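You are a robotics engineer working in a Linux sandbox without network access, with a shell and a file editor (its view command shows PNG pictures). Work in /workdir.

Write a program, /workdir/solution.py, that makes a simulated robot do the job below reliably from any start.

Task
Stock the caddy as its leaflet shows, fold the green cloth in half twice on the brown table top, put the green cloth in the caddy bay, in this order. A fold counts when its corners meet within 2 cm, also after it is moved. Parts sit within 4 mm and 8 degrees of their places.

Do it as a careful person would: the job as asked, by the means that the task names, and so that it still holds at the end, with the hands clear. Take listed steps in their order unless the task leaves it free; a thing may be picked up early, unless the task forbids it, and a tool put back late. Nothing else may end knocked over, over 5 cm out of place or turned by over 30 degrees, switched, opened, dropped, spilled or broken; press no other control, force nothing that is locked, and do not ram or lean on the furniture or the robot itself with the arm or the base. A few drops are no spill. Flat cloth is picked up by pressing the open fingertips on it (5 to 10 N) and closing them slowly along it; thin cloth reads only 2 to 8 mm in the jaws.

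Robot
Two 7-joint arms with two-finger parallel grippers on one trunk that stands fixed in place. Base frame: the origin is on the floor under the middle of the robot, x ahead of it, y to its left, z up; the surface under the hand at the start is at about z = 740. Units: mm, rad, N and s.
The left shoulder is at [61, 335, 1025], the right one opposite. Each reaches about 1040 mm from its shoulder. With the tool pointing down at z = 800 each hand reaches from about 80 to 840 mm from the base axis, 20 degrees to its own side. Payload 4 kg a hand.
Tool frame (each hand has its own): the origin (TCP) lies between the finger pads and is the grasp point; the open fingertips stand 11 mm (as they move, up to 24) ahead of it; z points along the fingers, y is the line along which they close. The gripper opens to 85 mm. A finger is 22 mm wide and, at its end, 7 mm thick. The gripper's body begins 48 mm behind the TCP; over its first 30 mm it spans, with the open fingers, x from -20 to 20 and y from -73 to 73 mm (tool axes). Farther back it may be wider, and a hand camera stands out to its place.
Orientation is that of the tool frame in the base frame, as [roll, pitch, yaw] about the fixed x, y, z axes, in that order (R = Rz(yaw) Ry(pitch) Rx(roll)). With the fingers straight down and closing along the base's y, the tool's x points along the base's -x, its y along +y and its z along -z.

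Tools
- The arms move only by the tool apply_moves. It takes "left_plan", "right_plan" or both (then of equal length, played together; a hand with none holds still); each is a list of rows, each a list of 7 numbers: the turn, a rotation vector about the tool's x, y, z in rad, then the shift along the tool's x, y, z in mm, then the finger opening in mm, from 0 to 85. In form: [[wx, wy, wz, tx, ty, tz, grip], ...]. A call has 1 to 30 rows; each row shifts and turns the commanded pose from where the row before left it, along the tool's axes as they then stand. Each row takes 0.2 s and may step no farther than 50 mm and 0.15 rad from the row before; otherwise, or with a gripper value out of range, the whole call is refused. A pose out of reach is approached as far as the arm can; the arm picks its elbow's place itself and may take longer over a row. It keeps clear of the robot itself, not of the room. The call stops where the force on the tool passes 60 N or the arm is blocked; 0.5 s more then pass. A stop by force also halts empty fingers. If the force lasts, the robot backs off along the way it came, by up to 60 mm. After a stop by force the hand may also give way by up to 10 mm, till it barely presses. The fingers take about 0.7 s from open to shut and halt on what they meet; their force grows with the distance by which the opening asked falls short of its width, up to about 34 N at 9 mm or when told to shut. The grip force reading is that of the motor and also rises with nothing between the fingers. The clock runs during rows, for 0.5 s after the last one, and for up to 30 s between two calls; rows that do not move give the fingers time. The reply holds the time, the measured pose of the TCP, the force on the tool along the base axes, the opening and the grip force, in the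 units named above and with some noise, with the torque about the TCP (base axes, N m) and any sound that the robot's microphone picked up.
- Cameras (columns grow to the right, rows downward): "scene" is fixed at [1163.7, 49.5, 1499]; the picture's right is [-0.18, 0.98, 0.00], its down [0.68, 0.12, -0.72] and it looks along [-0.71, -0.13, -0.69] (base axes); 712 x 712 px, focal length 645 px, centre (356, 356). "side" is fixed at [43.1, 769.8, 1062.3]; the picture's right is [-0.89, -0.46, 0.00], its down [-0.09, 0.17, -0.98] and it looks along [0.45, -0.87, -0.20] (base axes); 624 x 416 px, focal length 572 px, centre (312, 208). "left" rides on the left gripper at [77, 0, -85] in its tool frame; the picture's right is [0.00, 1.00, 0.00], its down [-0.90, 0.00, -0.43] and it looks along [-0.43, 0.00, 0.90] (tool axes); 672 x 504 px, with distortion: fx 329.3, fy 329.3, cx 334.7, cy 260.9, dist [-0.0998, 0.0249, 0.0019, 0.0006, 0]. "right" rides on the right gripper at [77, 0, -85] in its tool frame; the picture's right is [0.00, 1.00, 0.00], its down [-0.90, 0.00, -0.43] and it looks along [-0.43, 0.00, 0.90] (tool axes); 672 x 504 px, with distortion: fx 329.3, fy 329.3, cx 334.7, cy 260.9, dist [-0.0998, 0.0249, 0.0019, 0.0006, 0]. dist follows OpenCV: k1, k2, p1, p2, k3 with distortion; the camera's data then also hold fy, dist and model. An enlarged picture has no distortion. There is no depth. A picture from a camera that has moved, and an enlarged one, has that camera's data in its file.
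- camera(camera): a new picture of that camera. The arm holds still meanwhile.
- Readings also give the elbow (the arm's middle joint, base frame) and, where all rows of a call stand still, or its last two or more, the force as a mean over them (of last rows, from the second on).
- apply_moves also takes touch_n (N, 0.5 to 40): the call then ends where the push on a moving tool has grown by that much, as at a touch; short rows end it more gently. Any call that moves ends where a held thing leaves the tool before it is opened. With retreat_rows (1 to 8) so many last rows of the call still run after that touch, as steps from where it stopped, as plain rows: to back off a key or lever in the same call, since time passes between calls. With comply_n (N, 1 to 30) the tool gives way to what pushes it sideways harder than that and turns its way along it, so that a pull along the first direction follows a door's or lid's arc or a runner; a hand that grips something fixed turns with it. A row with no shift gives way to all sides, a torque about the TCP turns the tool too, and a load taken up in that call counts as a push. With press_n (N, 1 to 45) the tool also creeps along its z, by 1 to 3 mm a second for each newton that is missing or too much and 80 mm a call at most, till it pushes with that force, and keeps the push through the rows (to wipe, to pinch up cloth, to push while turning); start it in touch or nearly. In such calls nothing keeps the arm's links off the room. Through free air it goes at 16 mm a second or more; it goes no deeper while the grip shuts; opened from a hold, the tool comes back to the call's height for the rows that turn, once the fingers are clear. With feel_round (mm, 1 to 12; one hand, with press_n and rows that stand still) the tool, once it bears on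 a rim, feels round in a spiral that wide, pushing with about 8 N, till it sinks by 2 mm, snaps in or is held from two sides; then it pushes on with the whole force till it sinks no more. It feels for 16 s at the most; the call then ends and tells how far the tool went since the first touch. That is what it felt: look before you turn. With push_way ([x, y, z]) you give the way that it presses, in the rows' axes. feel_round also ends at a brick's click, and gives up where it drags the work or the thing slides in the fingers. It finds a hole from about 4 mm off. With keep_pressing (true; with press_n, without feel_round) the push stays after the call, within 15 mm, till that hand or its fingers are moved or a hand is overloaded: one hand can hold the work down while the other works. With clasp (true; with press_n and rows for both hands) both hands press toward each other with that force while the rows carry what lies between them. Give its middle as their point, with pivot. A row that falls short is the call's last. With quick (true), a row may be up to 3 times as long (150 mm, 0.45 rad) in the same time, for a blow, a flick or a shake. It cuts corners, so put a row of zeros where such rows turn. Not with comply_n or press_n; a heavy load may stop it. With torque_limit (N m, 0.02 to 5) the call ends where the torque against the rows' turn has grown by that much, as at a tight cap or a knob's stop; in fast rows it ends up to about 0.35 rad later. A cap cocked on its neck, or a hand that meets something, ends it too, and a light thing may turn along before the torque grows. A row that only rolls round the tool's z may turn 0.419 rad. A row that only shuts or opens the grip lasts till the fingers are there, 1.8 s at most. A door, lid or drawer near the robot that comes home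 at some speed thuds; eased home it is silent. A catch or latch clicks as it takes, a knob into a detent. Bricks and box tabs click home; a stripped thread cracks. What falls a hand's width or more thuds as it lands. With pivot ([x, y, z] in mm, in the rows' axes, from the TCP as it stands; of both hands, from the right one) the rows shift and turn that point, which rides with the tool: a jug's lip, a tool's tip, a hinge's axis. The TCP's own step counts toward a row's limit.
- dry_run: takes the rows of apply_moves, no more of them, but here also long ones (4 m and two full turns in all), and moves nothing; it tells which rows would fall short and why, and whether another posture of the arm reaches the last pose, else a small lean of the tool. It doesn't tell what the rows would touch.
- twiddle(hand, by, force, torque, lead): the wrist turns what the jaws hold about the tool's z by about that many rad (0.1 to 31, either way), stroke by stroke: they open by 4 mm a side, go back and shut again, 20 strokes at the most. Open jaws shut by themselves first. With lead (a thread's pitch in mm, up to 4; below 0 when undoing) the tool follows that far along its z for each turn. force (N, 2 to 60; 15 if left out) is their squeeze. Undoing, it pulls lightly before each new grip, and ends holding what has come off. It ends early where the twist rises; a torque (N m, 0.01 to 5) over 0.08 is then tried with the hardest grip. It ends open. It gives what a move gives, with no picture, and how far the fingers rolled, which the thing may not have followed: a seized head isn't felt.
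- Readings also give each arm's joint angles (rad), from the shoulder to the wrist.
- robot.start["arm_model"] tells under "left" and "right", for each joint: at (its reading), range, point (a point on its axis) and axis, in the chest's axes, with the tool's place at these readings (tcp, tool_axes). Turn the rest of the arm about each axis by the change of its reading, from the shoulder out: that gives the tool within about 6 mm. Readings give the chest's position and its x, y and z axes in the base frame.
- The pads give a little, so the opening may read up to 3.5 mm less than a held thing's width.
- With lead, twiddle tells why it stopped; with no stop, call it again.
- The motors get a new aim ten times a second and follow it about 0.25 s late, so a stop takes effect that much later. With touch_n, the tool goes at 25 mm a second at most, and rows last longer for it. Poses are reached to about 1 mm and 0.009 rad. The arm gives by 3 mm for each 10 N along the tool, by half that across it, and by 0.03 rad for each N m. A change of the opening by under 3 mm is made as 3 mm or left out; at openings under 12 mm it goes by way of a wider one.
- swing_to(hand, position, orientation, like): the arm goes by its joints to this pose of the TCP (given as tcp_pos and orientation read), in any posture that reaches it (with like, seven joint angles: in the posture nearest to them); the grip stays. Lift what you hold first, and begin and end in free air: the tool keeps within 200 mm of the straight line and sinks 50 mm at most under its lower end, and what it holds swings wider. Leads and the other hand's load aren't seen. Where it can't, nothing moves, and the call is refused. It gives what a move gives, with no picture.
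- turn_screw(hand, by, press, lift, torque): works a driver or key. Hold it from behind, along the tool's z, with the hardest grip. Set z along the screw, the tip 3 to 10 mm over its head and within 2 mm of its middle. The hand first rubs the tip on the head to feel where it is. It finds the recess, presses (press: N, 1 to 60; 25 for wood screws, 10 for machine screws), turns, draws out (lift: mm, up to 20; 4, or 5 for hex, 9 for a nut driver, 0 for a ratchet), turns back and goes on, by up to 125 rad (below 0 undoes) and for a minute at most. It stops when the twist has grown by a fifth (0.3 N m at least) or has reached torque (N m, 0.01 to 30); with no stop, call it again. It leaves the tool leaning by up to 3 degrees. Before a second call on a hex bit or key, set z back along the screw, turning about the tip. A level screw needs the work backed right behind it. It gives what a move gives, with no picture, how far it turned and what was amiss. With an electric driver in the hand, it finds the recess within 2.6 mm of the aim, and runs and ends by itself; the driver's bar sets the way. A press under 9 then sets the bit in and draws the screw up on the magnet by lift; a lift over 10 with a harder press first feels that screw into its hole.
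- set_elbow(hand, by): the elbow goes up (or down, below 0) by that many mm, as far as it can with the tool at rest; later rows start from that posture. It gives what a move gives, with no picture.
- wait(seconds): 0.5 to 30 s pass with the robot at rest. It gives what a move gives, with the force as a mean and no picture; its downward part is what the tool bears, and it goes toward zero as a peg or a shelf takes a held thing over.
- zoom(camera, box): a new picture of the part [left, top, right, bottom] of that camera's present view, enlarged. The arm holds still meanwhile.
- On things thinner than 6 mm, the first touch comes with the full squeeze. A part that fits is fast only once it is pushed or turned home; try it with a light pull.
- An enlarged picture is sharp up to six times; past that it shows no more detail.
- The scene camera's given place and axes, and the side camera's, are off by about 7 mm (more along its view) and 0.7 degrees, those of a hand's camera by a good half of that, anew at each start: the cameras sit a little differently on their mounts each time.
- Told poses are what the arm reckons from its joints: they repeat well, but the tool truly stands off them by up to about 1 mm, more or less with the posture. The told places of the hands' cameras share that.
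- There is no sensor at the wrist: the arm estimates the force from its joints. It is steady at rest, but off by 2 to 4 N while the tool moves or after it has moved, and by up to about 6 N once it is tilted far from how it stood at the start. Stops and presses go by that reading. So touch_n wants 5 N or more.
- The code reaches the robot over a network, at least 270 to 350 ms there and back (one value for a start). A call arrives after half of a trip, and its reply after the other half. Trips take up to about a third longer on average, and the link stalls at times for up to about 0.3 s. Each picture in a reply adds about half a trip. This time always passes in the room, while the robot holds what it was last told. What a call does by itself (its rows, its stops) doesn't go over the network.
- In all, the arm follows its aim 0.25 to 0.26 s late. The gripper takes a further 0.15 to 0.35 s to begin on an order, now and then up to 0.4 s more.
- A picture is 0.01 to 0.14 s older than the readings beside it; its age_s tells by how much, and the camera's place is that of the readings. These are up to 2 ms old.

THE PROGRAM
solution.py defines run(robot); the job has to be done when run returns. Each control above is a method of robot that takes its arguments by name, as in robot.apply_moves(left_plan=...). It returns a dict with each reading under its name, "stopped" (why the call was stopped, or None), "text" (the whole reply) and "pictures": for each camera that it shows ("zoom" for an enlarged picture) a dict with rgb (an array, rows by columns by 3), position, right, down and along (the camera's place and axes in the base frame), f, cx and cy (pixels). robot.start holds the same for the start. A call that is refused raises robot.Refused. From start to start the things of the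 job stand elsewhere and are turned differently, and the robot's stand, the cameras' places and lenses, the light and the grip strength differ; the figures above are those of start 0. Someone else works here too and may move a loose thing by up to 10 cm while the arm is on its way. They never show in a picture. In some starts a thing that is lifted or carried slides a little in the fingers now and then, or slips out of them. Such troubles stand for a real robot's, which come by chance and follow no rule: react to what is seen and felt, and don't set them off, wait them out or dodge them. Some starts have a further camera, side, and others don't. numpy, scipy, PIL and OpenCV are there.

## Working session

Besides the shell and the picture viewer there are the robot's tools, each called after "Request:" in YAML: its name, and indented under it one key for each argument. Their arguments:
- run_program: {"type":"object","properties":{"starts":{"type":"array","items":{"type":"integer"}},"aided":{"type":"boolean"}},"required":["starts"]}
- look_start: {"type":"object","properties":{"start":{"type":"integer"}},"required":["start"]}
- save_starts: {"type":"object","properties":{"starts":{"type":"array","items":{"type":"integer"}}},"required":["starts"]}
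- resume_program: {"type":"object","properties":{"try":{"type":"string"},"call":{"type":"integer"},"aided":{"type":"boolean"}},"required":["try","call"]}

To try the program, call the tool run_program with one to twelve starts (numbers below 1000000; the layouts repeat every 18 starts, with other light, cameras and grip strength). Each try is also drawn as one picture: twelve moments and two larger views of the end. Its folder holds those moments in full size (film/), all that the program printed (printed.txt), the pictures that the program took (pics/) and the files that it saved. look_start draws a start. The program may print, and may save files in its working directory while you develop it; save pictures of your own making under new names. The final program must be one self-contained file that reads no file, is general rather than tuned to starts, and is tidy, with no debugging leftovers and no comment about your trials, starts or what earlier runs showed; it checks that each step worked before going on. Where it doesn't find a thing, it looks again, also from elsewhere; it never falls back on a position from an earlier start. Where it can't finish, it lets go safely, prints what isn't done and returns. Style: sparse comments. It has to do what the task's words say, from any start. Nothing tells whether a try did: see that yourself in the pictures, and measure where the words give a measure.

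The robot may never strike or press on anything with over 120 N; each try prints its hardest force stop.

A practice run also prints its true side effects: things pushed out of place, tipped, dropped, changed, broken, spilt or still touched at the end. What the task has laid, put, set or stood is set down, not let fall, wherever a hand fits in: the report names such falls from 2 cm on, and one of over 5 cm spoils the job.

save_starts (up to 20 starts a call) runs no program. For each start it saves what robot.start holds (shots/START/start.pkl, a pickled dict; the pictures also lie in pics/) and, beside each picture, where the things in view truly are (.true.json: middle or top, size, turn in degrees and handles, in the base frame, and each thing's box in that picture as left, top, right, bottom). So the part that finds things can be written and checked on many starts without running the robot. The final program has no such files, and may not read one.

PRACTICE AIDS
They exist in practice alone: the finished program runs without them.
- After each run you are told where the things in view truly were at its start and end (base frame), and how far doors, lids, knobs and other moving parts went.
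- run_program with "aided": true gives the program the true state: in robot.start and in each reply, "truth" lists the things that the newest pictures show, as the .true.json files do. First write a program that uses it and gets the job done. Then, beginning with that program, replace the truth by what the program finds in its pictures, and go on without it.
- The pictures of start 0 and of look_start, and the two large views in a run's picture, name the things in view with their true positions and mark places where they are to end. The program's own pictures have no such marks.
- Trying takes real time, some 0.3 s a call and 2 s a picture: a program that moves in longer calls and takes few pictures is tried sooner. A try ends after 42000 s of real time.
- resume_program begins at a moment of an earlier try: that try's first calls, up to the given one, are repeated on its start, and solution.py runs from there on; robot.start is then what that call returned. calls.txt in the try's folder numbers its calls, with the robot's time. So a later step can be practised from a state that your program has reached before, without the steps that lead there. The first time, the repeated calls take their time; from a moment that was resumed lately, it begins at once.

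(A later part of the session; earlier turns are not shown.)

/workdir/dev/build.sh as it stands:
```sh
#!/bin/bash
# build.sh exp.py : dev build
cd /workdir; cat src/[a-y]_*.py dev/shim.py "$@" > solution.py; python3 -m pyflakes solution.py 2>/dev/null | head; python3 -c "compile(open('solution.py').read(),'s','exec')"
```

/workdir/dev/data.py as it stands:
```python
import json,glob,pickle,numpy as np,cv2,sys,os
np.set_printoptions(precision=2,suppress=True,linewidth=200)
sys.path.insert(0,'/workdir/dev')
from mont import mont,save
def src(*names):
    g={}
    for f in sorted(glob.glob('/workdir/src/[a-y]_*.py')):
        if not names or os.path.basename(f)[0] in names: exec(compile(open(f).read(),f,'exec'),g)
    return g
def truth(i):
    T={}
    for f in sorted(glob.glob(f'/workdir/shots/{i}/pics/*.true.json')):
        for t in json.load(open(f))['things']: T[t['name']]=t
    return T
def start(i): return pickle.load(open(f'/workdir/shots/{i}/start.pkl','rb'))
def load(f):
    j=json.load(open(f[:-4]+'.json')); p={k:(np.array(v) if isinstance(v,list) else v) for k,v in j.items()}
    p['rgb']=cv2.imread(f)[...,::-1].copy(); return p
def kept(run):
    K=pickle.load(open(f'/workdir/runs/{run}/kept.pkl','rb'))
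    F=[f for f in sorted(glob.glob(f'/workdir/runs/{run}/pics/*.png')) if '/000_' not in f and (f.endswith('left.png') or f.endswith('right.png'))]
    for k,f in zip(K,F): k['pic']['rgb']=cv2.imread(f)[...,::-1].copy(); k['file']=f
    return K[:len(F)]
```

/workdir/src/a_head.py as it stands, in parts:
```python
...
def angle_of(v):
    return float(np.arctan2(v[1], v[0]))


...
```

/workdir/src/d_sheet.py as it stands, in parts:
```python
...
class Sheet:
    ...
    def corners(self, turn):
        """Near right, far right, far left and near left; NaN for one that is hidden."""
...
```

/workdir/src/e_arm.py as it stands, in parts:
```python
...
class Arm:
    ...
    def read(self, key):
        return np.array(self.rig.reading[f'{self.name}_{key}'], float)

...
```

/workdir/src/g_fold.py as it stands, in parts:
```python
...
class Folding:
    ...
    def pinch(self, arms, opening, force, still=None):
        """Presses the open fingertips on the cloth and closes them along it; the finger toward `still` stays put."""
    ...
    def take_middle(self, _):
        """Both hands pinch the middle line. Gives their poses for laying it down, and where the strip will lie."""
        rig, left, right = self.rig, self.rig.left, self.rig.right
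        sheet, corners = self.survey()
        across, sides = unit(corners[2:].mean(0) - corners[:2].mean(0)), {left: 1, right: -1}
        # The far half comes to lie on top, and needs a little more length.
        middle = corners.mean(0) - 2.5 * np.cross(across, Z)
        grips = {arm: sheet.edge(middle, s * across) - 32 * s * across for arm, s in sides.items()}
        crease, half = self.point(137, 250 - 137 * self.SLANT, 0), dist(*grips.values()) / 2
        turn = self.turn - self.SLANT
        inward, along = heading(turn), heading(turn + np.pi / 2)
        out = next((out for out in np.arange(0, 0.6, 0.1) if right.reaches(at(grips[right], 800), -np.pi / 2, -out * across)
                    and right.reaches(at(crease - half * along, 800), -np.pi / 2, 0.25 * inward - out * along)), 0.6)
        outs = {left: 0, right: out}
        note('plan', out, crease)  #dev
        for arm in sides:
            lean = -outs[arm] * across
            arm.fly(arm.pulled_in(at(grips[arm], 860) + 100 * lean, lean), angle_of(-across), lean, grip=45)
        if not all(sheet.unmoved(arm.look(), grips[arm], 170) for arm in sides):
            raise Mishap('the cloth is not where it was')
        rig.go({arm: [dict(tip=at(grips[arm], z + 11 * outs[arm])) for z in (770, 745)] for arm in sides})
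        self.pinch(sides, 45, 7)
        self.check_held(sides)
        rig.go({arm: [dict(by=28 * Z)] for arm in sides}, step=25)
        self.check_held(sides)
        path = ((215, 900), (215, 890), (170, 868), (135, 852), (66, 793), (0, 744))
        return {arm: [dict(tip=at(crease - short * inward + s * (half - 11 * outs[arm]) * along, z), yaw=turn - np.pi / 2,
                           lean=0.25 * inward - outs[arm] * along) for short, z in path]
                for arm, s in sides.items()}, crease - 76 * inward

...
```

```bash
cd /workdir && cat dev/x9.py; grep -h TRIAL runs/024_*/log.txt | cut -c1-220 | head -80
```

```text
def run(robot):
    rig = Rig(robot); L, R = rig.left, rig.right
    k = layout(rig); rng = np.random.default_rng(k + 100)
    try:
        L.swing(L.home); R.swing(R.home)
        st = Stocking(rig); t = TRUTH(rig)['blue caddy']; st.caddy = Caddy(*t['centre'][:2], np.radians(t['yaw'] + 90))
        J = Folding(rig, st); sheet, corners = J.survey()
        sides = {L: 1, R: -1}
        cells = list(product((38, 45, 52, 60), (6, 10))); rng.shuffle(cells)
        for n, (opening, force) in enumerate(cells + cells[:4]):
            if time.time() - T0 > 3200: break
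            C = true_corners(rig); ac = unit(at(C[2:].mean(0) - C[:2].mean(0), 0)); inw = np.cross(ac, Z)
            mids = {L: C[2:].mean(0), R: C[:2].mean(0)}; offs = {a: rng.choice([-8, -4, 0, 4, 8]) for a in sides}
            lens = {L: dist(C[2], C[3]), R: dist(C[0], C[1])}
            grips = {a: mids[a] + (3 + offs[a]) * inw + (-19 if a is L else 44) * ac for a in sides}
            if n == 0:
                for a in sides: a.fly(at(grips[a], 860), angle_of(-ac), grip=opening)
            rig.go({a: [dict(tip=at(grips[a], z), yaw=angle_of(-ac), grip=opening) for z in (790, 770, 745)] for a in sides})
            rig.play({a: [[0] * 6 + [opening]] * 3 for a in sides}, press_n=force)
            mom = {a: (a.read('moment') @ ac * 1000, a.axes[2, 1] * 1000 * np.sign(a.axes[:, 1] @ inw)) for a in sides}
            J.pinch(sides, opening, force)
            def state():
                C = true_corners(rig)
                return {L: [(C[2:].mean(0) - L.position) @ inw, dist(C[2], C[3])], R: [(C[:2].mean(0) - R.position) @ inw, dist(C[0], C[1])]}
            s1 = state()
            rig.go({a: [dict(by=28 * Z)] for a in sides}, step=25)
            s2 = state(); w = {a: a.width for a in sides}
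            L.look(); R.look()
            rig.go({a: [dict(by=-28 * Z)] for a in sides}, step=25)
            rig.play({a: [[0] * 7] * 2 for a in sides}, press_n=7)
            widths = [0, *range(14, opening + 21, 8)]
            rig.play({a: [[0, 0, 0, 0, 0, tip_reach(p) - tip_reach(q) - 0.01, q] for p, q in zip(widths, widths[1:])] + [[0] * 6 + [widths[-1]]] * 2 for a in sides}, press_n=7)
            rig.play({a: [[0, 0, 0, 0, 0, -10, widths[-1]]] for a in sides})
            rig.go({a: [dict(by=25 * Z)] for a in sides})
            s3 = state()
            for a in sides: note('TRIAL', n, a.name, opening, force, offs[a], *np.round([lens[a], *mom[a], *s1[a], *s2[a], w[a], s3[a][1], TRUTH(rig)['green cloth']['top_z']], 1), round(time.time() - T0))
    except Exception as e:
        import traceback; note('ERR', repr(e), traceback.format_exc()); rig.fixed_views()
TRIAL 0 left 45 6 -8 305.0 -42.6 3.6 7.8 272.0 15.1 266.0 2.1 300.0 749.0 536
TRIAL 0 right 45 6 0 305.0 -312.6 1.6 -1.6 267.0 -2.7 255.0 2.3 293.1 749.0 536
TRIAL 1 left 38 10 8 300.0 30.8 3.6 -13.8 270.0 -16.5 255.0 2.7 298.2 756.0 849
TRIAL 1 right 38 10 8 293.1 -112.5 3.6 -16.0 260.0 -14.7 250.0 2.7 284.3 756.0 849
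TRIAL 2 left 60 10 0 298.2 179.6 3.6 -0.3 234.0 1.4 220.0 2.7 297.0 757.0 1575
TRIAL 2 right 60 10 0 284.3 -127.3 -0.4 -8.2 245.1 -9.2 228.0 2.3 270.3 757.0 1575
TRIAL 3 left 60 6 4 297.0 29.6 1.6 -3.5 227.5 -3.5 211.3 3.6 286.3 760.0 2112
TRIAL 3 right 60 6 8 270.3 -363.4 -3.6 -11.8 259.5 -14.5 253.4 2.3 269.4 760.0 2112
TRIAL 4 left 52 10 8 286.3 135.9 3.6 -15.2 238.0 -14.0 225.6 2.3 282.1 765.0 2472
TRIAL 4 right 52 10 -8 269.4 -76.6 -1.6 1.6 231.1 -5.5 225.6 2.3 274.1 765.0 2472
TRIAL 5 left 52 6 4 282.1 133.2 3.6 -5.9 227.6 -2.7 210.1 3.1 265.8 767.0 2876
TRIAL 5 right 52 6 4 274.1 -140.3 0.4 -19.7 228.2 -26.4 208.5 2.7 259.4 767.0 2876
TRIAL 6 left 45 10 -8 265.8 28.4 0.4 0.3 236.3 -0.7 219.4 3.1 271.9 764.0 3268
TRIAL 6 right 45 10 0 259.4 -412.0 1.6 -9.9 247.5 -9.0 234.6 2.7 261.2 764.0 3268
TRIAL 0 left 38 6 -8 305.0 119.5 3.6 -1.1 273.1 -1.8 259.8 2.3 300.7 747.0 578
TRIAL 0 right 38 6 4 305.0 240.3 -0.6 0.2 272.9 1.3 255.6 2.3 299.4 747.0 578
TRIAL 1 left 45 6 4 300.7 -17.7 1.6 -2.5 271.3 -1.2 256.0 2.3 302.0 755.0 1004
TRIAL 1 right 45 6 0 299.4 276.5 0.4 -2.7 268.3 -0.9 252.9 2.1 281.0 755.0 1004
TRIAL 2 left 52 10 -4 302.0 -262.7 1.6 -2.5 239.5 -0.7 230.8 2.9 297.5 756.0 1633
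TRIAL 2 right 52 10 8 281.0 210.0 0.6 -21.3 250.5 -24.9 234.9 2.3 276.9 756.0 1633
TRIAL 3 left 60 6 8 297.5 -319.8 -0.6 2.4 235.8 0.9 228.8 2.9 265.9 763.0 2305
TRIAL 3 right 60 6 0 276.9 339.0 0.4 -17.3 236.3 -19.0 219.3 3.1 282.4 763.0 2305
TRIAL 4 left 60 10 4 265.9 -224.2 1.6 -7.0 220.1 -7.8 209.3 2.9 287.2 758.0 2667
TRIAL 4 right 60 10 8 282.4 228.0 0.4 -15.9 237.8 -16.7 222.5 3.1 275.2 758.0 2667
TRIAL 5 left 38 10 -8 287.2 -130.8 5.6 0.0 269.5 -1.0 255.6 2.3 281.3 757.0 3043
TRIAL 5 right 38 10 -4 275.2 340.1 -1.6 -11.0 248.9 -14.6 229.0 2.9 264.8 757.0 3043
TRIAL 6 left 45 10 -8 281.3 -52.8 3.6 19.3 229.9 21.9 207.6 2.3 269.1 763.0 3431
TRIAL 6 right 45 10 -8 264.8 212.8 -1.6 -2.1 244.2 -4.7 235.3 2.9 268.8 763.0 3431
TRIAL 0 left 60 10 4 305.4 -49.3 1.6 -5.9 254.1 -6.5 240.0 2.3 297.1 751.0 583
TRIAL 0 right 60 10 -4 304.4 268.9 -1.6 4.0 259.1 7.9 249.0 10.8 300.0 751.0 583
TRIAL 1 left 60 6 -8 297.1 -45.6 -3.6 -1.3 239.3 5.2 223.1 3.2 296.4 756.0 939
TRIAL 1 right 60 6 4 300.0 253.1 1.6 5.4 236.4 0.9 231.2 2.3 277.3 756.0 939
TRIAL 2 left 38 6 -4 296.4 -110.3 -1.6 2.4 266.1 0.7 255.0 2.3 284.6 760.0 1528
TRIAL 2 right 38 6 4 277.3 219.9 3.6 -15.7 262.1 -17.7 253.1 2.8 276.3 760.0 1528
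TRIAL 3 left 45 6 -4 284.6 111.3 0.6 11.0 250.0 11.8 235.0 2.8 287.6 757.0 2007
TRIAL 3 right 45 6 0 276.3 209.5 3.6 -10.7 258.0 -10.2 247.1 11.3 273.3 757.0 2007
TRIAL 4 left 45 10 8 287.6 22.9 1.6 -5.7 253.1 -5.2 239.1 2.3 273.1 760.0 2405
TRIAL 4 right 45 10 4 273.3 7.1 1.6 -15.7 263.2 -17.8 252.1 2.1 285.3 760.0 2405
TRIAL 5 left 38 10 -4 273.1 -90.0 0.6 -3.7 248.3 -5.7 237.3 2.3 273.4 761.0 2736
TRIAL 5 right 38 10 8 285.3 200.0 1.6 -13.2 265.4 -15.0 255.3 2.3 278.5 761.0 2736
TRIAL 6 left 52 6 -4 273.4 -200.0 -0.6 -4.6 253.0 -4.6 243.7 9.9 294.4 757.0 3077
TRIAL 6 right 52 6 -8 278.5 72.1 1.6 1.9 232.2 -1.0 224.8 2.8 265.5 757.0 3077
TRIAL 7 left 52 10 -4 294.4 -19.9 -1.6 3.0 235.4 1.4 226.3 2.3 273.4 758.0 3407
TRIAL 7 right 52 10 0 265.5 190.1 3.6 -5.7 223.5 -8.8 203.5 3.2 286.3 758.0 3407
TRIAL 0 left 52 10 8 305.2 -32.4 1.6 -2.3 270.0 0.1 255.0 2.1 299.1 757.0 591
TRIAL 0 right 52 10 -4 305.2 221.7 -1.6 0.0 265.1 -3.5 251.0 2.4 271.0 757.0 591
TRIAL 1 left 60 6 -8 299.1 171.3 -1.6 10.1 218.1 11.8 198.0 2.7 292.0 753.0 1037
TRIAL 1 right 60 6 -8 271.0 -10.7 -1.6 -9.4 251.1 -7.7 232.1 2.4 282.1 753.0 1037
TRIAL 2 left 45 10 -4 292.0 194.6 -0.4 -0.1 266.1 -0.6 253.0 2.1 270.1 758.0 1658
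TRIAL 2 right 45 10 -4 282.1 116.0 0.6 4.1 256.1 -1.3 249.1 2.4 269.2 758.0 1658
TRIAL 3 left 38 6 -8 270.1 85.8 0.4 23.9 243.1 28.9 230.2 2.1 257.0 760.0 2196
TRIAL 3 right 38 6 4 269.2 110.9 -3.6 -18.7 264.0 -19.9 250.2 2.4 272.0 760.0 2196
TRIAL 4 left 38 10 -4 257.0 290.1 1.6 -4.9 247.0 -9.5 243.0 2.7 264.0 761.0 2457
TRIAL 4 right 38 10 4 272.0 153.7 1.6 -13.3 262.0 -16.5 252.0 2.4 275.1 761.0 2457
TRIAL 5 left 52 6 -8 264.0 478.2 -1.6 3.7 226.1 8.9 200.1 2.7 235.0 769.0 2819
TRIAL 5 right 52 6 8 275.1 -52.6 -1.6 -13.9 265.1 -15.5 254.0 2.4 273.0 769.0 2819
TRIAL 6 left 45 6 4 235.0 151.7 1.6 -21.3 219.2 -29.5 219.9 2.7 227.2 766.0 3247
TRIAL 6 right 45 6 -4 273.0 231.1 -1.6 -8.0 256.2 -5.7 237.9 2.4 265.5 766.0 3247
TRIAL 0 left 52 10 -4 305.3 198.1 -2.6 -0.9 264.6 -0.9 254.4 2.8 300.5 755.0 527
TRIAL 0 right 52 10 8 305.3 245.8 1.6 -8.3 262.6 -8.6 245.5 10.8 276.2 755.0 527
TRIAL 1 left 45 6 -8 300.5 -50.9 1.6 1.0 269.1 -1.0 256.3 2.0 302.3 755.0 873
TRIAL 1 right 45 6 -8 276.2 131.5 0.4 -1.9 267.0 -2.2 252.2 2.8 272.1 755.0 873
TRIAL 2 left 38 6 0 302.3 -280.0 0.4 0.0 268.2 -0.2 255.0 2.4 302.0 755.0 1447
TRIAL 2 right 38 6 -8 272.1 305.5 1.6 -2.4 267.2 -2.7 254.2 2.4 275.0 755.0 1447
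TRIAL 3 left 52 6 8 302.0 31.6 5.6 -3.1 265.7 0.1 256.5 2.0 301.5 755.0 2047
TRIAL 3 right 52 6 -4 275.0 263.5 5.6 -2.9 264.9 -3.8 253.6 2.4 269.1 755.0 2047
TRIAL 4 left 60 10 0 301.5 385.4 0.6 -1.7 251.4 -8.4 243.0 10.4 303.8 755.0 2388
TRIAL 4 right 60 10 -8 269.1 288.4 3.6 -3.7 265.5 -2.0 253.2 2.4 235.3 755.0 2388
TRIAL 5 left 38 10 4 303.8 66.0 -0.6 -1.1 271.7 -0.7 252.7 2.0 288.0 756.0 2762
TRIAL 5 right 38 10 4 235.3 207.3 8.6 -8.3 249.6 -4.4 244.8 2.0 246.8 756.0 2762
TRIAL 6 left 45 10 0 288.0 -167.0 -1.6 0.9 269.3 -1.6 255.0 2.0 302.4 756.0 3146
TRIAL 6 right 45 10 -4 246.8 461.2 3.6 0.5 256.0 -2.0 248.1 2.8 239.5 756.0 3146
TRIAL 7 left 60 6 0 302.4 142.6 1.6 -2.5 255.3 -4.8 244.3 10.0 303.2 757.0 3453
TRIAL 7 right 60 6 -4 239.5 325.2 1.6 -0.7 175.1 -1.5 184.2 2.4 236.2 757.0 3453
TRIAL 0 left 60 6 0 304.6 25.9 -0.6 -0.5 242.3 -0.2 225.4 3.5 301.8 757.0 623
TRIAL 0 right 60 6 0 304.6 -112.9 5.6 -7.7 261.7 -8.0 247.0 10.8 273.4 757.0 623
TRIAL 1 left 38 10 8 301.8 26.6 -1.6 -14.8 269.8 -16.1 255.7 2.4 301.2 753.0 966
TRIAL 1 right 38 10 8 273.4 81.5 6.6 -21.1 269.5 -21.8 269.2 1.6 284.1 753.0 966
TRIAL 2 left 52 6 0 301.2 7.1 1.6 -1.6 244.1 -3.4 228.7 2.7 272.4 758.0 1654
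TRIAL 2 right 52 6 8 284.1 92.4 5.6 -5.9 247.5 -3.6 226.2 3.5 292.2 758.0 1654
```

```bash
cd /workdir && python3 - <<'E'
p='src/g_fold.py'; s=open(p).read()
s=s.replace("""        # The far half comes to lie on top, and needs a little more length.
        middle = corners.mean(0) - 2.5 * np.cross(across, Z)
""","""        middle = corners.mean(0)
""")
s=s.replace("angle_of(-across), lean, grip=45)","angle_of(-across), lean, grip=40)").replace("self.pinch(sides, 45, 7)","self.pinch(sides, 40, 7)")
open(p,'w').write(s)
E
cat > dev/final.sh <<'E'
#!/bin/bash
cd /workdir; cat src/[a-y]_*.py | grep -v '#dev$' | sed 's/except Mishap as mishap:/except Mishap:/' > ${1:-solution.py}; python3 -m pyflakes ${1:-solution.py}; python3 -c "compile(open('${1:-solution.py}').read(),'s','exec')"; wc -l ${1:-solution.py}
E
chmod +x dev/final.sh; dev/final.sh /tmp/final.py; dev/build.sh; python3 dev/t29.py | tail -20
```

```text
1435 /tmp/final.py
0 out 0.0 r595 x311 o1.3 b509 g161 p57 w44 t-1 l562 | l605 x29 o1.3 b231 g70 p25 w12 t3 r493 | l485 x28 o2.5 b165 g155 p99 w11 t3 r657
1 out 0.3 r706 x380 o1.5 b542 g180 p61 w43 t-4 l636 | l596 x120 o1.1 b144 g70 p28 w25 t0 r589 | l530 x141 o2.4 b184 g80 p87 w5 t3 r706
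2 out 0.0 r556 x311 o1.2 b527 g162 p99 w50 t-1 l568 | l621 x29 o1.3 b231 g70 p99 w13 t3 r490 | l493 x28 o2.5 b183 g175 p31 w11 t3 r635
3 out 0.0 r617 x361 o1.5 b489 g161 p99 w64 t-1 l595 | l593 x70 o1.2 b167 g70 p99 w37 t0 r534 | l501 x81 o2.4 b166 g103 p52 w8 t3 r670
4 out 0.0 r604 x311 o1.2 b555 g162 p69 w47 t-1 l580 | l649 x29 o1.3 b231 g70 p20 w13 t3 r491 | l510 x28 o2.4 b214 g205 p99 w11 t3 r614
5 out 0.0 r682 x361 o1.6 b458 g161 p57 w51 t-1 l588 | l565 x70 o1.2 b128 g70 p24 w12 t0 r573 | l490 x89 o2.4 b166 g64 p90 w5 t4 r704
6 out 0.0 r563 x311 o1.2 b536 g161 p84 w58 t-1 l571 | l630 x29 o1.3 b229 g70 p35 w27 t3 r490 | l498 x28 o2.5 b194 g186 p99 w11 t3 r626
7 out 0.0 r637 x311 o1.6 b436 g161 p64 w47 t-1 l542 | l539 x20 o1.3 b134 g70 p20 w17 t0 r558 | l466 x36 o2.5 b162 g79 p95 w6 t4 r675
8 out 0.0 r600 x311 o1.2 b530 g159 p57 w44 t-1 l570 | l625 x29 o1.3 b231 g70 p18 w12 t3 r491 | l496 x28 o2.5 b186 g178 p99 w11 t3 r636
9 out 0.0 r670 x361 o1.2 b540 g156 p57 w48 t-1 l610 | l639 x79 o1.2 b244 g70 p20 w13 t3 r514 | l523 x78 o2.4 b188 g161 p99 w11 t4 r675
10 out 0.0 r603 x311 o1.3 b514 g162 p57 w48 t-1 l563 | l610 x29 o1.3 b231 g70 p21 w17 t3 r493 | l487 x28 o2.5 b168 g162 p99 w11 t3 r652
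11 out 0.0 r603 x311 o1.2 b550 g158 p59 w47 t-1 l576 | l643 x29 o1.3 b229 g70 p21 w17 t3 r491 | l505 x28 o2.4 b210 g202 p99 w11 t3 r619
12 out 0.0 r634 x311 o1.3 b509 g156 p51 w50 t-1 l562 | l604 x29 o1.3 b231 g70 p32 w22 t3 r493 | l484 x28 o2.5 b165 g155 p99 w11 t3 r678
13 out 0.0 r635 x361 o1.2 b575 g159 p57 w50 t-1 l623 | l671 x79 o1.2 b243 g70 p20 w13 t3 r511 | l541 x78 o2.4 b225 g200 p99 w11 t3 r658
14 out 0.0 r698 x380 o1.5 b533 g160 p57 w44 t-1 l646 | l638 x120 o1.1 b198 g70 p24 w12 t0 r539 | l546 x135 o2.3 b215 g115 p97 w7 t3 r689
15 out 0.0 r661 x311 o1.5 b463 g161 p99 w44 t-1 l563 | l563 x20 o1.3 b166 g70 p99 w12 t0 r526 | l466 x31 o2.5 b163 g107 p51 w8 t4 r650
16 out 0.0 r667 x361 o1.4 b516 g157 p67 w55 t-1 l602 | l617 x70 o1.2 b203 g70 p21 w16 t0 r514 | l512 x78 o2.4 b166 g135 p99 w10 t4 r681
17 out 0.0 r562 x311 o1.2 b557 g162 p61 w47 t-1 l581 | l650 x29 o1.3 b230 g70 p20 w17 t3 r491 | l510 x28 o2.4 b217 g208 p99 w11 t3 r614
python3.13: No module named pyflakes
```

Request:
run_program:
  starts: [216,217,218,219,220,221,222,223,224,225,226,227]
  aided: true

```text
start 216: the program ran to its end; ended at 307 s after 140 calls; force stops 0; side effects: none; picture: runs/025_start216/film.png
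truly, at the start (base frame, mm): blue caddy middle [570.0, -308.0, 773.0], turned -90.0 degrees; filler tub middle [717.0, -26.0, 761.0], turned 116.0 degrees; roller sleeve middle [703.0, -115.0, 778.0], turned -26.0 degrees; stain bottle middle [401.0, -156.0, 773.0], turned 150.0 degrees; green cloth middle [547.0, 122.0, 741.0], its own corners [[386.0, -67.0, 741.0], [691.0, -67.0, 741.0], [699.0, 298.0, 741.0], [394.0, 298.0, 741.0]], 100% lying open; brown table top top [680.0, 225.0, 740.0], turned -90.0 degrees; caddy bay top [605.0, -308.0, 746.0], turned -90.0 degrees; white mailer right inner wall middle [490.0, 387.0, 741.0], turned to 0.0 degrees (shut 90.0, open 0.0); white mailer right wall top middle [490.0, 419.0, 741.0], turned to 0.0 degrees (shut 90.0, open 0.0)
truly, at the end (base frame, mm): blue caddy middle [570.0, -308.0, 773.0], turned -90.0 degrees; filler tub middle [442.0, -249.0, 767.0], turned -78.0 degrees; roller sleeve middle [443.0, -316.0, 800.0], turned -101.0 degrees; stain bottle middle [444.0, -372.0, 779.0], turned -150.0 degrees; green cloth middle [613.0, -316.0, 756.0], its own corners [[686.0, -227.0, 747.0], [679.0, -233.0, 751.0], [676.0, -228.0, 747.0], [670.0, -230.0, 749.0]], 24% lying open; brown table top top [680.0, 225.0, 740.0], turned -90.0 degrees; caddy bay top [605.0, -308.0, 746.0], turned -90.0 degrees; white mailer right front ear middle [405.0, 460.0, 741.0], turned to -0.0 degrees (shut 90.0, open 0.0); white mailer front wall middle [404.0, 570.0, 741.0], turned to 0.0 degrees (shut 90.0, open 0.0); white mailer right outer wall middle [490.0, 452.0, 741.0], turned to -0.0 degrees (shut 90.0, open 0.0); white mailer right wall top middle [490.0, 419.0, 741.0], turned to 0.0 degrees (shut 90.0, open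 0.0); white mailer middle [490.0, 570.0, 741.0], turned -90.0 degrees; white mailer right inner wall middle [490.0, 387.0, 741.0], turned to 0.0 degrees (shut 90.0, open 0.0); white mailer right back ear middle [574.0, 460.0, 741.0], turned to 0.0 degrees (shut 90.0, open 0.0); white mailer left front ear middle [405.0, 680.0, 741.0], turned to -0.0 degrees (shut 90.0, open 0.0); white mailer back wall middle [576.0, 570.0, 741.0], turned to -0.0 degrees (shut 90.0, open 0.0)
truly, parts that move: white mailer right inner wall turns from 90 (shut) to 0 (open) degrees: 0 at the start, 0 to 0 on the way, 0 at the end; white mailer right wall top turns from 90 (shut) to 0 (open) degrees: 0 at the start, 0 to 0 on the way, 0 at the end; white mailer right front ear turns from 90 (shut) to 0 (open) degrees: -0 at the start, -0 to -0 on the way, -0 at the end; white mailer front wall turns from 90 (shut) to 0 (open) degrees: 0 at the start, 0 to 0 on the way, 0 at the end; white mailer right outer wall turns from 90 (shut) to 0 (open) degrees: -0 at the start, -0 to -0 on the way, -0 at the end; white mailer right back ear turns from 90 (shut) to 0 (open) degrees: 0 at the start, 0 to 0 on the way, 0 at the end; white mailer left front ear turns from 90 (shut) to 0 (open) degrees: -0 at the start, -0 to -0 on the way, -0 at the end; white mailer back wall turns from 90 (shut) to 0 (open) degrees: -0 at the start, -0 to -0 on the way, -0 at the end

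start 217: the program ran to its end; ended at 291 s after 138 calls; force stops 0; side effects: none; picture: runs/025_start217/film.png
truly, at the start (base frame, mm): blue caddy middle [617.0, -213.0, 773.0], turned -86.0 degrees; filler tub middle [536.0, -36.0, 761.0], turned -29.0 degrees; roller sleeve middle [692.0, -16.0, 778.0], turned 94.0 degrees; stain bottle middle [608.0, -17.0, 773.0], turned 150.0 degrees; green cloth middle [673.0, 227.0, 742.0], its own corners [[555.0, 15.0, 741.0], [810.0, 69.0, 741.0], [796.0, 418.0, 742.0], [495.0, 375.0, 741.0]], 99% lying open; brown table top top [780.0, 325.0, 740.0], turned -90.0 degrees; caddy bay top [652.0, -211.0, 746.0], turned -86.0 degrees; white mailer right inner wall middle [590.0, 487.0, 741.0], turned to 0.0 degrees (shut 90.0, open 0.0); white mailer right wall top middle [590.0, 519.0, 741.0], turned to 0.0 degrees (shut 90.0, open 0.0)
truly, at the end (base frame, mm): blue caddy middle [617.0, -213.0, 773.0], turned -86.0 degrees; filler tub middle [486.0, -162.0, 767.0], turned -78.0 degrees; roller sleeve middle [491.0, -228.0, 800.0], turned 69.0 degrees; stain bottle middle [495.0, -285.0, 779.0], turned -146.0 degrees; green cloth middle [661.0, -221.0, 755.0], its own corners [[726.0, -128.0, 747.0], [723.0, -134.0, 752.0], [717.0, -132.0, 747.0], [713.0, -134.0, 749.0]], 24% lying open; brown table top top [780.0, 325.0, 740.0], turned -90.0 degrees; caddy bay top [652.0, -211.0, 746.0], turned -86.0 degrees; white mailer right front ear middle [505.0, 560.0, 741.0], turned to -0.0 degrees (shut 90.0, open 0.0); white mailer right inner wall middle [590.0, 487.0, 741.0], turned to 0.0 degrees (shut 90.0, open 0.0); white mailer right wall top middle [590.0, 519.0, 741.0], turned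 to 0.0 degrees (shut 90.0, open 0.0); white mailer right outer wall middle [590.0, 552.0, 741.0], turned to -0.0 degrees (shut 90.0, open 0.0); white mailer front wall middle [504.0, 670.0, 741.0], turned to 0.0 degrees (shut 90.0, open 0.0); white mailer middle [590.0, 670.0, 741.0], turned -90.0 degrees; white mailer right back ear middle [674.0, 560.0, 741.0], turned to 0.0 degrees (shut 90.0, open 0.0); white mailer back wall middle [676.0, 670.0, 741.0], turned to -0.0 degrees (shut 90.0, open 0.0)
truly, parts that move: white mailer right inner wall turns from 90 (shut) to 0 (open) degrees: 0 at the start, 0 to 0 on the way, 0 at the end; white mailer right wall top turns from 90 (shut) to 0 (open) degrees: 0 at the start, 0 to 0 on the way, 0 at the end; white mailer right front ear turns from 90 (shut) to 0 (open) degrees: -0 at the start, -0 to -0 on the way, -0 at the end; white mailer right outer wall turns from 90 (shut) to 0 (open) degrees: -0 at the start, -0 to -0 on the way, -0 at the end; white mailer front wall turns from 90 (shut) to 0 (open) degrees: 0 at the start, 0 to 0 on the way, 0 at the end; white mailer right back ear turns from 90 (shut) to 0 (open) degrees: 0 at the start, 0 to 0 on the way, 0 at the end; white mailer left front ear turns from 90 (shut) to 0 (open) degrees: -0 at the start, -0 to -0 on the way, -0 at the end; white mailer back wall turns from 90 (shut) to 0 (open) degrees: -0 at the start, -0 to -0 on the way, -0 at the end

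start 218: the program ran to its end; ended at 310 s after 139 calls; force stops 0; side effects: none; picture: runs/025_start218/film.png
truly, at the start (base frame, mm): blue caddy middle [559.0, -338.0, 773.0], turned 87.0 degrees; filler tub middle [486.0, -115.0, 761.0], turned -24.0 degrees; roller sleeve middle [725.0, -142.0, 778.0], turned 81.0 degrees; stain bottle middle [561.0, -146.0, 773.0], turned -150.0 degrees; green cloth middle [531.0, 128.0, 741.0], its own corners [[332.0, -22.0, 741.0], [630.0, -87.0, 741.0], [716.0, 267.0, 741.0], [418.0, 332.0, 741.0]], 100% lying open; brown table top top [680.0, 225.0, 740.0], turned -90.0 degrees; caddy bay top [524.0, -336.0, 746.0], turned 87.0 degrees; white mailer right inner wall middle [490.0, 387.0, 741.0], turned to 0.0 degrees (shut 90.0, open 0.0); white mailer right wall top middle [490.0, 419.0, 741.0], turned to 0.0 degrees (shut 90.0, open 0.0); white mailer right outer wall middle [490.0, 452.0, 741.0], turned to -0.0 degrees (shut 90.0, open 0.0); white mailer right back ear middle [575.0, 460.0, 741.0], turned to 0.0 degrees (shut 90.0, open 0.0); white mailer right front ear middle [405.0, 460.0, 741.0], turned to -0.0 degrees (shut 90.0, open 0.0); white mailer right lid wing middle [661.0, 471.0, 741.0], turned to 0.0 degrees (shut 90.0, open 0.0); leaflet middle [874.0, -209.0, 873.0], turned -86.0 degrees
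truly, at the end (base frame, mm): blue caddy middle [558.0, -338.0, 773.0], turned 87.0 degrees; filler tub middle [682.0, -406.0, 767.0], turned -41.0 degrees; roller sleeve middle [686.0, -339.0, 800.0], turned 138.0 degrees; stain bottle middle [690.0, -284.0, 779.0], turned 101.0 degrees; green cloth middle [525.0, -342.0, 751.0], its own corners [[615.0, -267.0, 747.0], [604.0, -269.0, 752.0], [606.0, -262.0, 747.0], [601.0, -262.0, 749.0]], 28% lying open; caddy bay top [524.0, -336.0, 746.0], turned 87.0 degrees; white mailer right front ear middle [405.0, 460.0, 741.0], turned to -0.0 degrees (shut 90.0, open 0.0); white mailer front wall middle [404.0, 570.0, 741.0], turned to 0.0 degrees (shut 90.0, open 0.0); white mailer right outer wall middle [490.0, 452.0, 741.0], turned to -0.0 degrees (shut 90.0, open 0.0); white mailer right wall top middle [490.0, 419.0, 741.0], turned to 0.0 degrees (shut 90.0, open 0.0); white mailer middle [490.0, 570.0, 741.0], turned -90.0 degrees; white mailer right inner wall middle [490.0, 387.0, 741.0], turned to 0.0 degrees (shut 90.0, open 0.0); white mailer right back ear middle [575.0, 460.0, 741.0], turned to 0.0 degrees (shut 90.0, open 0.0); white mailer left front ear middle [405.0, 680.0, 741.0], turned to -0.0 degrees (shut 90.0, open 0.0); white mailer back wall middle [576.0, 570.0, 741.0], turned to -0.0 degrees (shut 90.0, open 0.0); white mailer left outer wall middle [490.0, 688.0, 741.0], turned to -0.0 degrees (shut 90.0, open 0.0)
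truly, parts that move: white mailer right inner wall turns from 90 (shut) to 0 (open) degrees: 0 at the start, 0 to 0 on the way, 0 at the end; white mailer right wall top turns from 90 (shut) to 0 (open) degrees: 0 at the start, 0 to 0 on the way, 0 at the end; white mailer right outer wall turns from 90 (shut) to 0 (open) degrees: -0 at the start, -0 to -0 on the way, -0 at the end; white mailer right back ear turns from 90 (shut) to 0 (open) degrees: 0 at the start, 0 to 0 on the way, 0 at the end; white mailer right front ear turns from 90 (shut) to 0 (open) degrees: -0 at the start, -0 to -0 on the way, -0 at the end; white mailer right lid wing turns from 90 (shut) to 0 (open) degrees: 0 at the start, 0 to 0 on the way, 0 at the end; white mailer front wall turns from 90 (shut) to 0 (open) degrees: 0 at the start, 0 to 0 on the way, 0 at the end; white mailer left front ear turns from 90 (shut) to 0 (open) degrees: -0 at the start, -0 to -0 on the way, -0 at the end

start 219: the program ran to its end; ended at 278 s after 133 calls; force stops 0; side effects: none; picture: runs/025_start219/film.png
truly, at the start (base frame, mm): blue caddy middle [586.0, -272.0, 773.0], turned 98.0 degrees; filler tub middle [480.0, -79.0, 761.0], turned -69.0 degrees; roller sleeve middle [788.0, -63.0, 778.0], turned -115.0 degrees; stain bottle middle [580.0, -102.0, 773.0], turned 115.0 degrees; green cloth middle [553.0, 152.0, 741.0], its own corners [[400.0, -44.0, 741.0], [705.0, -30.0, 741.0], [697.0, 334.0, 741.0], [393.0, 321.0, 741.0]], 100% lying open; brown table top top [730.0, 275.0, 740.0], turned -90.0 degrees; caddy bay top [551.0, -276.0, 746.0], turned 98.0 degrees
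truly, at the end (base frame, mm): blue caddy middle [586.0, -272.0, 773.0], turned 98.0 degrees; filler tub middle [720.0, -315.0, 767.0], turned 111.0 degrees; roller sleeve middle [711.0, -247.0, 800.0], turned 163.0 degrees; stain bottle middle [703.0, -192.0, 779.0], turned 3.0 degrees; green cloth middle [427.0, 186.0, 746.0], its own corners [[350.0, 266.0, 736.0], [348.0, 264.0, 742.0], [361.0, 264.0, 729.0], [357.0, 257.0, 734.0]], 26% lying open; brown table top top [730.0, 275.0, 740.0], turned -90.0 degrees; caddy bay top [551.0, -276.0, 746.0], turned 98.0 degrees; white mailer right front ear middle [455.0, 510.0, 741.0], turned to -0.0 degrees (shut 90.0, open 0.0); white mailer front wall middle [454.0, 620.0, 741.0], turned to 0.0 degrees (shut 90.0, open 0.0); white mailer right wall top middle [540.0, 469.0, 741.0], turned to 0.0 degrees (shut 90.0, open 0.0); white mailer right outer wall middle [540.0, 502.0, 741.0], turned to -0.0 degrees (shut 90.0, open 0.0); white mailer right inner wall middle [540.0, 437.0, 741.0], turned to 0.0 degrees (shut 90.0, open 0.0); white mailer middle [540.0, 620.0, 741.0], turned -90.0 degrees; white mailer right back ear middle [624.0, 510.0, 741.0], turned to 0.0 degrees (shut 90.0, open 0.0); white mailer left front ear middle [455.0, 730.0, 741.0], turned to -0.0 degrees (shut 90.0, open 0.0); white mailer back wall middle [626.0, 620.0, 741.0], turned to -0.0 degrees (shut 90.0, open 0.0)
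truly, parts that move: white mailer right front ear turns from 90 (shut) to 0 (open) degrees: -0 at the start, -0 to -0 on the way, -0 at the end; white mailer front wall turns from 90 (shut) to 0 (open) degrees: 0 at the start, 0 to 0 on the way, 0 at the end; white mailer right wall top turns from 90 (shut) to 0 (open) degrees: 0 at the start, 0 to 0 on the way, 0 at the end; white mailer right outer wall turns from 90 (shut) to 0 (open) degrees: -0 at the start, -0 to -0 on the way, -0 at the end; white mailer right inner wall turns from 90 (shut) to 0 (open) degrees: 0 at the start, 0 to 0 on the way, 0 at the end; white mailer right back ear turns from 90 (shut) to 0 (open) degrees: 0 at the start, 0 to 0 on the way, 0 at the end; white mailer left front ear turns from 90 (shut) to 0 (open) degrees: -0 at the start, -0 to -0 on the way, -0 at the end; white mailer back wall turns from 90 (shut) to 0 (open) degrees: -0 at the start, -0 to -0 on the way, -0 at the end
Stopped, because the right hand fell short of a pose. Not done: lay it in the bay.

start 220: the program ran to its end; ended at 329 s after 157 calls; force stops 0; side effects: none; picture: runs/025_start220/film.png
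truly, at the start (base frame, mm): blue caddy middle [513.0, -364.0, 773.0], turned -91.0 degrees; filler tub middle [706.0, -125.0, 761.0], turned 80.0 degrees; roller sleeve middle [653.0, -205.0, 778.0], turned -27.0 degrees; stain bottle middle [496.0, -170.0, 773.0], turned 81.0 degrees; green cloth middle [586.0, 98.0, 741.0], its own corners [[415.0, -83.0, 741.0], [719.0, -98.0, 741.0], [746.0, 266.0, 741.0], [441.0, 281.0, 741.0]], 100% lying open; brown table top top [680.0, 175.0, 740.0], turned -90.0 degrees; caddy bay top [548.0, -364.0, 746.0], turned -91.0 degrees; white mailer right inner wall middle [490.0, 337.0, 741.0], turned to 0.0 degrees (shut 90.0, open 0.0); white mailer right wall top middle [490.0, 369.0, 741.0], turned to 0.0 degrees (shut 90.0, open 0.0)
truly, at the end (base frame, mm): blue caddy middle [513.0, -364.0, 773.0], turned -91.0 degrees; filler tub middle [386.0, -302.0, 767.0], turned -70.0 degrees; roller sleeve middle [385.0, -368.0, 800.0], turned -91.0 degrees; stain bottle middle [384.0, -424.0, 779.0], turned 155.0 degrees; green cloth middle [554.0, -370.0, 754.0], its own corners [[632.0, -286.0, 747.0], [625.0, -292.0, 751.0], [622.0, -283.0, 747.0], [616.0, -285.0, 749.0]], 26% lying open; brown table top top [680.0, 175.0, 740.0], turned -90.0 degrees; caddy bay top [548.0, -364.0, 746.0], turned -91.0 degrees; white mailer front wall middle [404.0, 520.0, 741.0], turned to 0.0 degrees (shut 90.0, open 0.0); white mailer right front ear middle [405.0, 410.0, 741.0], turned to -0.0 degrees (shut 90.0, open 0.0); white mailer middle [490.0, 520.0, 741.0], turned -90.0 degrees; white mailer right outer wall middle [490.0, 402.0, 741.0], turned to -0.0 degrees (shut 90.0, open 0.0); white mailer left front ear middle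 [405.0, 630.0, 741.0], turned to -0.0 degrees (shut 90.0, open 0.0); white mailer right wall top middle [490.0, 369.0, 741.0], turned to 0.0 degrees (shut 90.0, open 0.0); white mailer right inner wall middle [490.0, 337.0, 741.0], turned to 0.0 degrees (shut 90.0, open 0.0); white mailer left outer wall middle [490.0, 638.0, 741.0], turned to -0.0 degrees (shut 90.0, open 0.0); white mailer back wall middle [576.0, 520.0, 741.0], turned to -0.0 degrees (shut 90.0, open 0.0)
truly, parts that move: white mailer right inner wall turns from 90 (shut) to 0 (open) degrees: 0 at the start, 0 to 0 on the way, 0 at the end; white mailer right wall top turns from 90 (shut) to 0 (open) degrees: 0 at the start, 0 to 0 on the way, 0 at the end; white mailer front wall turns from 90 (shut) to 0 (open) degrees: 0 at the start, 0 to 0 on the way, 0 at the end; white mailer right front ear turns from 90 (shut) to 0 (open) degrees: -0 at the start, -0 to -0 on the way, -0 at the end; white mailer right outer wall turns from 90 (shut) to 0 (open) degrees: -0 at the start, -0 to -0 on the way, -0 at the end; white mailer left front ear turns from 90 (shut) to 0 (open) degrees: -0 at the start, -0 to -0 on the way, -0 at the end; white mailer left outer wall turns from 90 (shut) to 0 (open) degrees: -0 at the start, -0 to -0 on the way, -0 at the end; white mailer back wall turns from 90 (shut) to 0 (open) degrees: -0 at the start, -0 to -0 on the way, -0 at the end

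start 221: the program ran to its end; ended at 289 s after 138 calls; force stops 0; side effects: none; picture: runs/025_start221/film.png
truly, at the start (base frame, mm): blue caddy middle [610.0, -221.0, 773.0], turned -94.0 degrees; filler tub middle [632.0, -48.0, 761.0], turned -83.0 degrees; roller sleeve middle [514.0, -35.0, 778.0], turned -174.0 degrees; stain bottle middle [711.0, -20.0, 773.0], turned -94.0 degrees; green cloth middle [572.0, 241.0, 741.0], its own corners [[412.0, 51.0, 741.0], [717.0, 53.0, 741.0], [723.0, 418.0, 741.0], [418.0, 415.0, 741.0]], 100% lying open; brown table top top [730.0, 325.0, 740.0], turned -90.0 degrees; caddy bay top [645.0, -223.0, 746.0], turned -94.0 degrees; white mailer right inner wall middle [540.0, 487.0, 741.0], turned to 0.0 degrees (shut 90.0, open 0.0); white mailer right wall top middle [540.0, 519.0, 741.0], turned to 0.0 degrees (shut 90.0, open 0.0); white mailer right outer wall middle [540.0, 552.0, 741.0], turned to -0.0 degrees (shut 90.0, open 0.0); white mailer right front ear middle [455.0, 560.0, 741.0], turned to -0.0 degrees (shut 90.0, open 0.0); white mailer right back ear middle [624.0, 560.0, 741.0], turned to 0.0 degrees (shut 90.0, open 0.0)
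truly, at the end (base frame, mm): blue caddy middle [610.0, -221.0, 773.0], turned -94.0 degrees; filler tub middle [486.0, -153.0, 767.0], turned -94.0 degrees; roller sleeve middle [482.0, -220.0, 800.0], turned 175.0 degrees; stain bottle middle [479.0, -274.0, 779.0], turned -37.0 degrees; green cloth middle [651.0, -233.0, 756.0], its own corners [[733.0, -154.0, 747.0], [722.0, -157.0, 752.0], [724.0, -150.0, 747.0], [718.0, -151.0, 749.0]], 24% lying open; brown table top top [730.0, 325.0, 740.0], turned -90.0 degrees; caddy bay top [645.0, -223.0, 746.0], turned -94.0 degrees; white mailer right front ear middle [455.0, 560.0, 741.0], turned to -0.0 degrees (shut 90.0, open 0.0); white mailer right inner wall middle [540.0, 487.0, 741.0], turned to 0.0 degrees (shut 90.0, open 0.0); white mailer right wall top middle [540.0, 519.0, 741.0], turned to 0.0 degrees (shut 90.0, open 0.0); white mailer right outer wall middle [540.0, 552.0, 741.0], turned to -0.0 degrees (shut 90.0, open 0.0); white mailer front wall middle [454.0, 670.0, 741.0], turned to 0.0 degrees (shut 90.0, open 0.0); white mailer middle [540.0, 670.0, 741.0], turned -90.0 degrees; white mailer right back ear middle [624.0, 560.0, 741.0], turned to 0.0 degrees (shut 90.0, open 0.0); white mailer back wall middle [626.0, 670.0, 741.0], turned to -0.0 degrees (shut 90.0, open 0.0); white mailer right lid wing middle [711.0, 572.0, 741.0], turned to 0.0 degrees (shut 90.0, open 0.0)
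truly, parts that move: white mailer right inner wall turns from 90 (shut) to 0 (open) degrees: 0 at the start, 0 to 0 on the way, 0 at the end; white mailer right wall top turns from 90 (shut) to 0 (open) degrees: 0 at the start, 0 to 0 on the way, 0 at the end; white mailer right outer wall turns from 90 (shut) to 0 (open) degrees: -0 at the start, -0 to -0 on the way, -0 at the end; white mailer right front ear turns from 90 (shut) to 0 (open) degrees: -0 at the start, -0 to -0 on the way, -0 at the end; white mailer right back ear turns from 90 (shut) to 0 (open) degrees: 0 at the start, 0 to 0 on the way, 0 at the end; white mailer front wall turns from 90 (shut) to 0 (open) degrees: 0 at the start, 0 to 0 on the way, 0 at the end; white mailer back wall turns from 90 (shut) to 0 (open) degrees: -0 at the start, -0 to -0 on the way, -0 at the end; white mailer right lid wing turns from 90 (shut) to 0 (open) degrees: 0 at the start, 0 to 0 on the way, 0 at the end

start 222: the program ran to its end; ended at 295 s after 138 calls; force stops 0; side effects: none; picture: runs/025_start222/film.png
truly, at the start (base frame, mm): blue caddy middle [521.0, -358.0, 773.0], turned -84.0 degrees; filler tub middle [379.0, -185.0, 761.0], turned -3.0 degrees; roller sleeve middle [668.0, -192.0, 778.0], turned 33.0 degrees; stain bottle middle [540.0, -196.0, 773.0], turned -97.0 degrees; green cloth middle [526.0, 93.0, 741.0], its own corners [[371.0, -101.0, 741.0], [676.0, -91.0, 741.0], [672.0, 274.0, 741.0], [367.0, 264.0, 741.0]], 100% lying open; brown table top top [680.0, 175.0, 740.0], turned -90.0 degrees; caddy bay top [556.0, -354.0, 746.0], turned -84.0 degrees; white mailer right inner wall middle [490.0, 337.0, 741.0], turned to 0.0 degrees (shut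 90.0, open 0.0); white mailer right wall top middle [490.0, 369.0, 741.0], turned to 0.0 degrees (shut 90.0, open 0.0)
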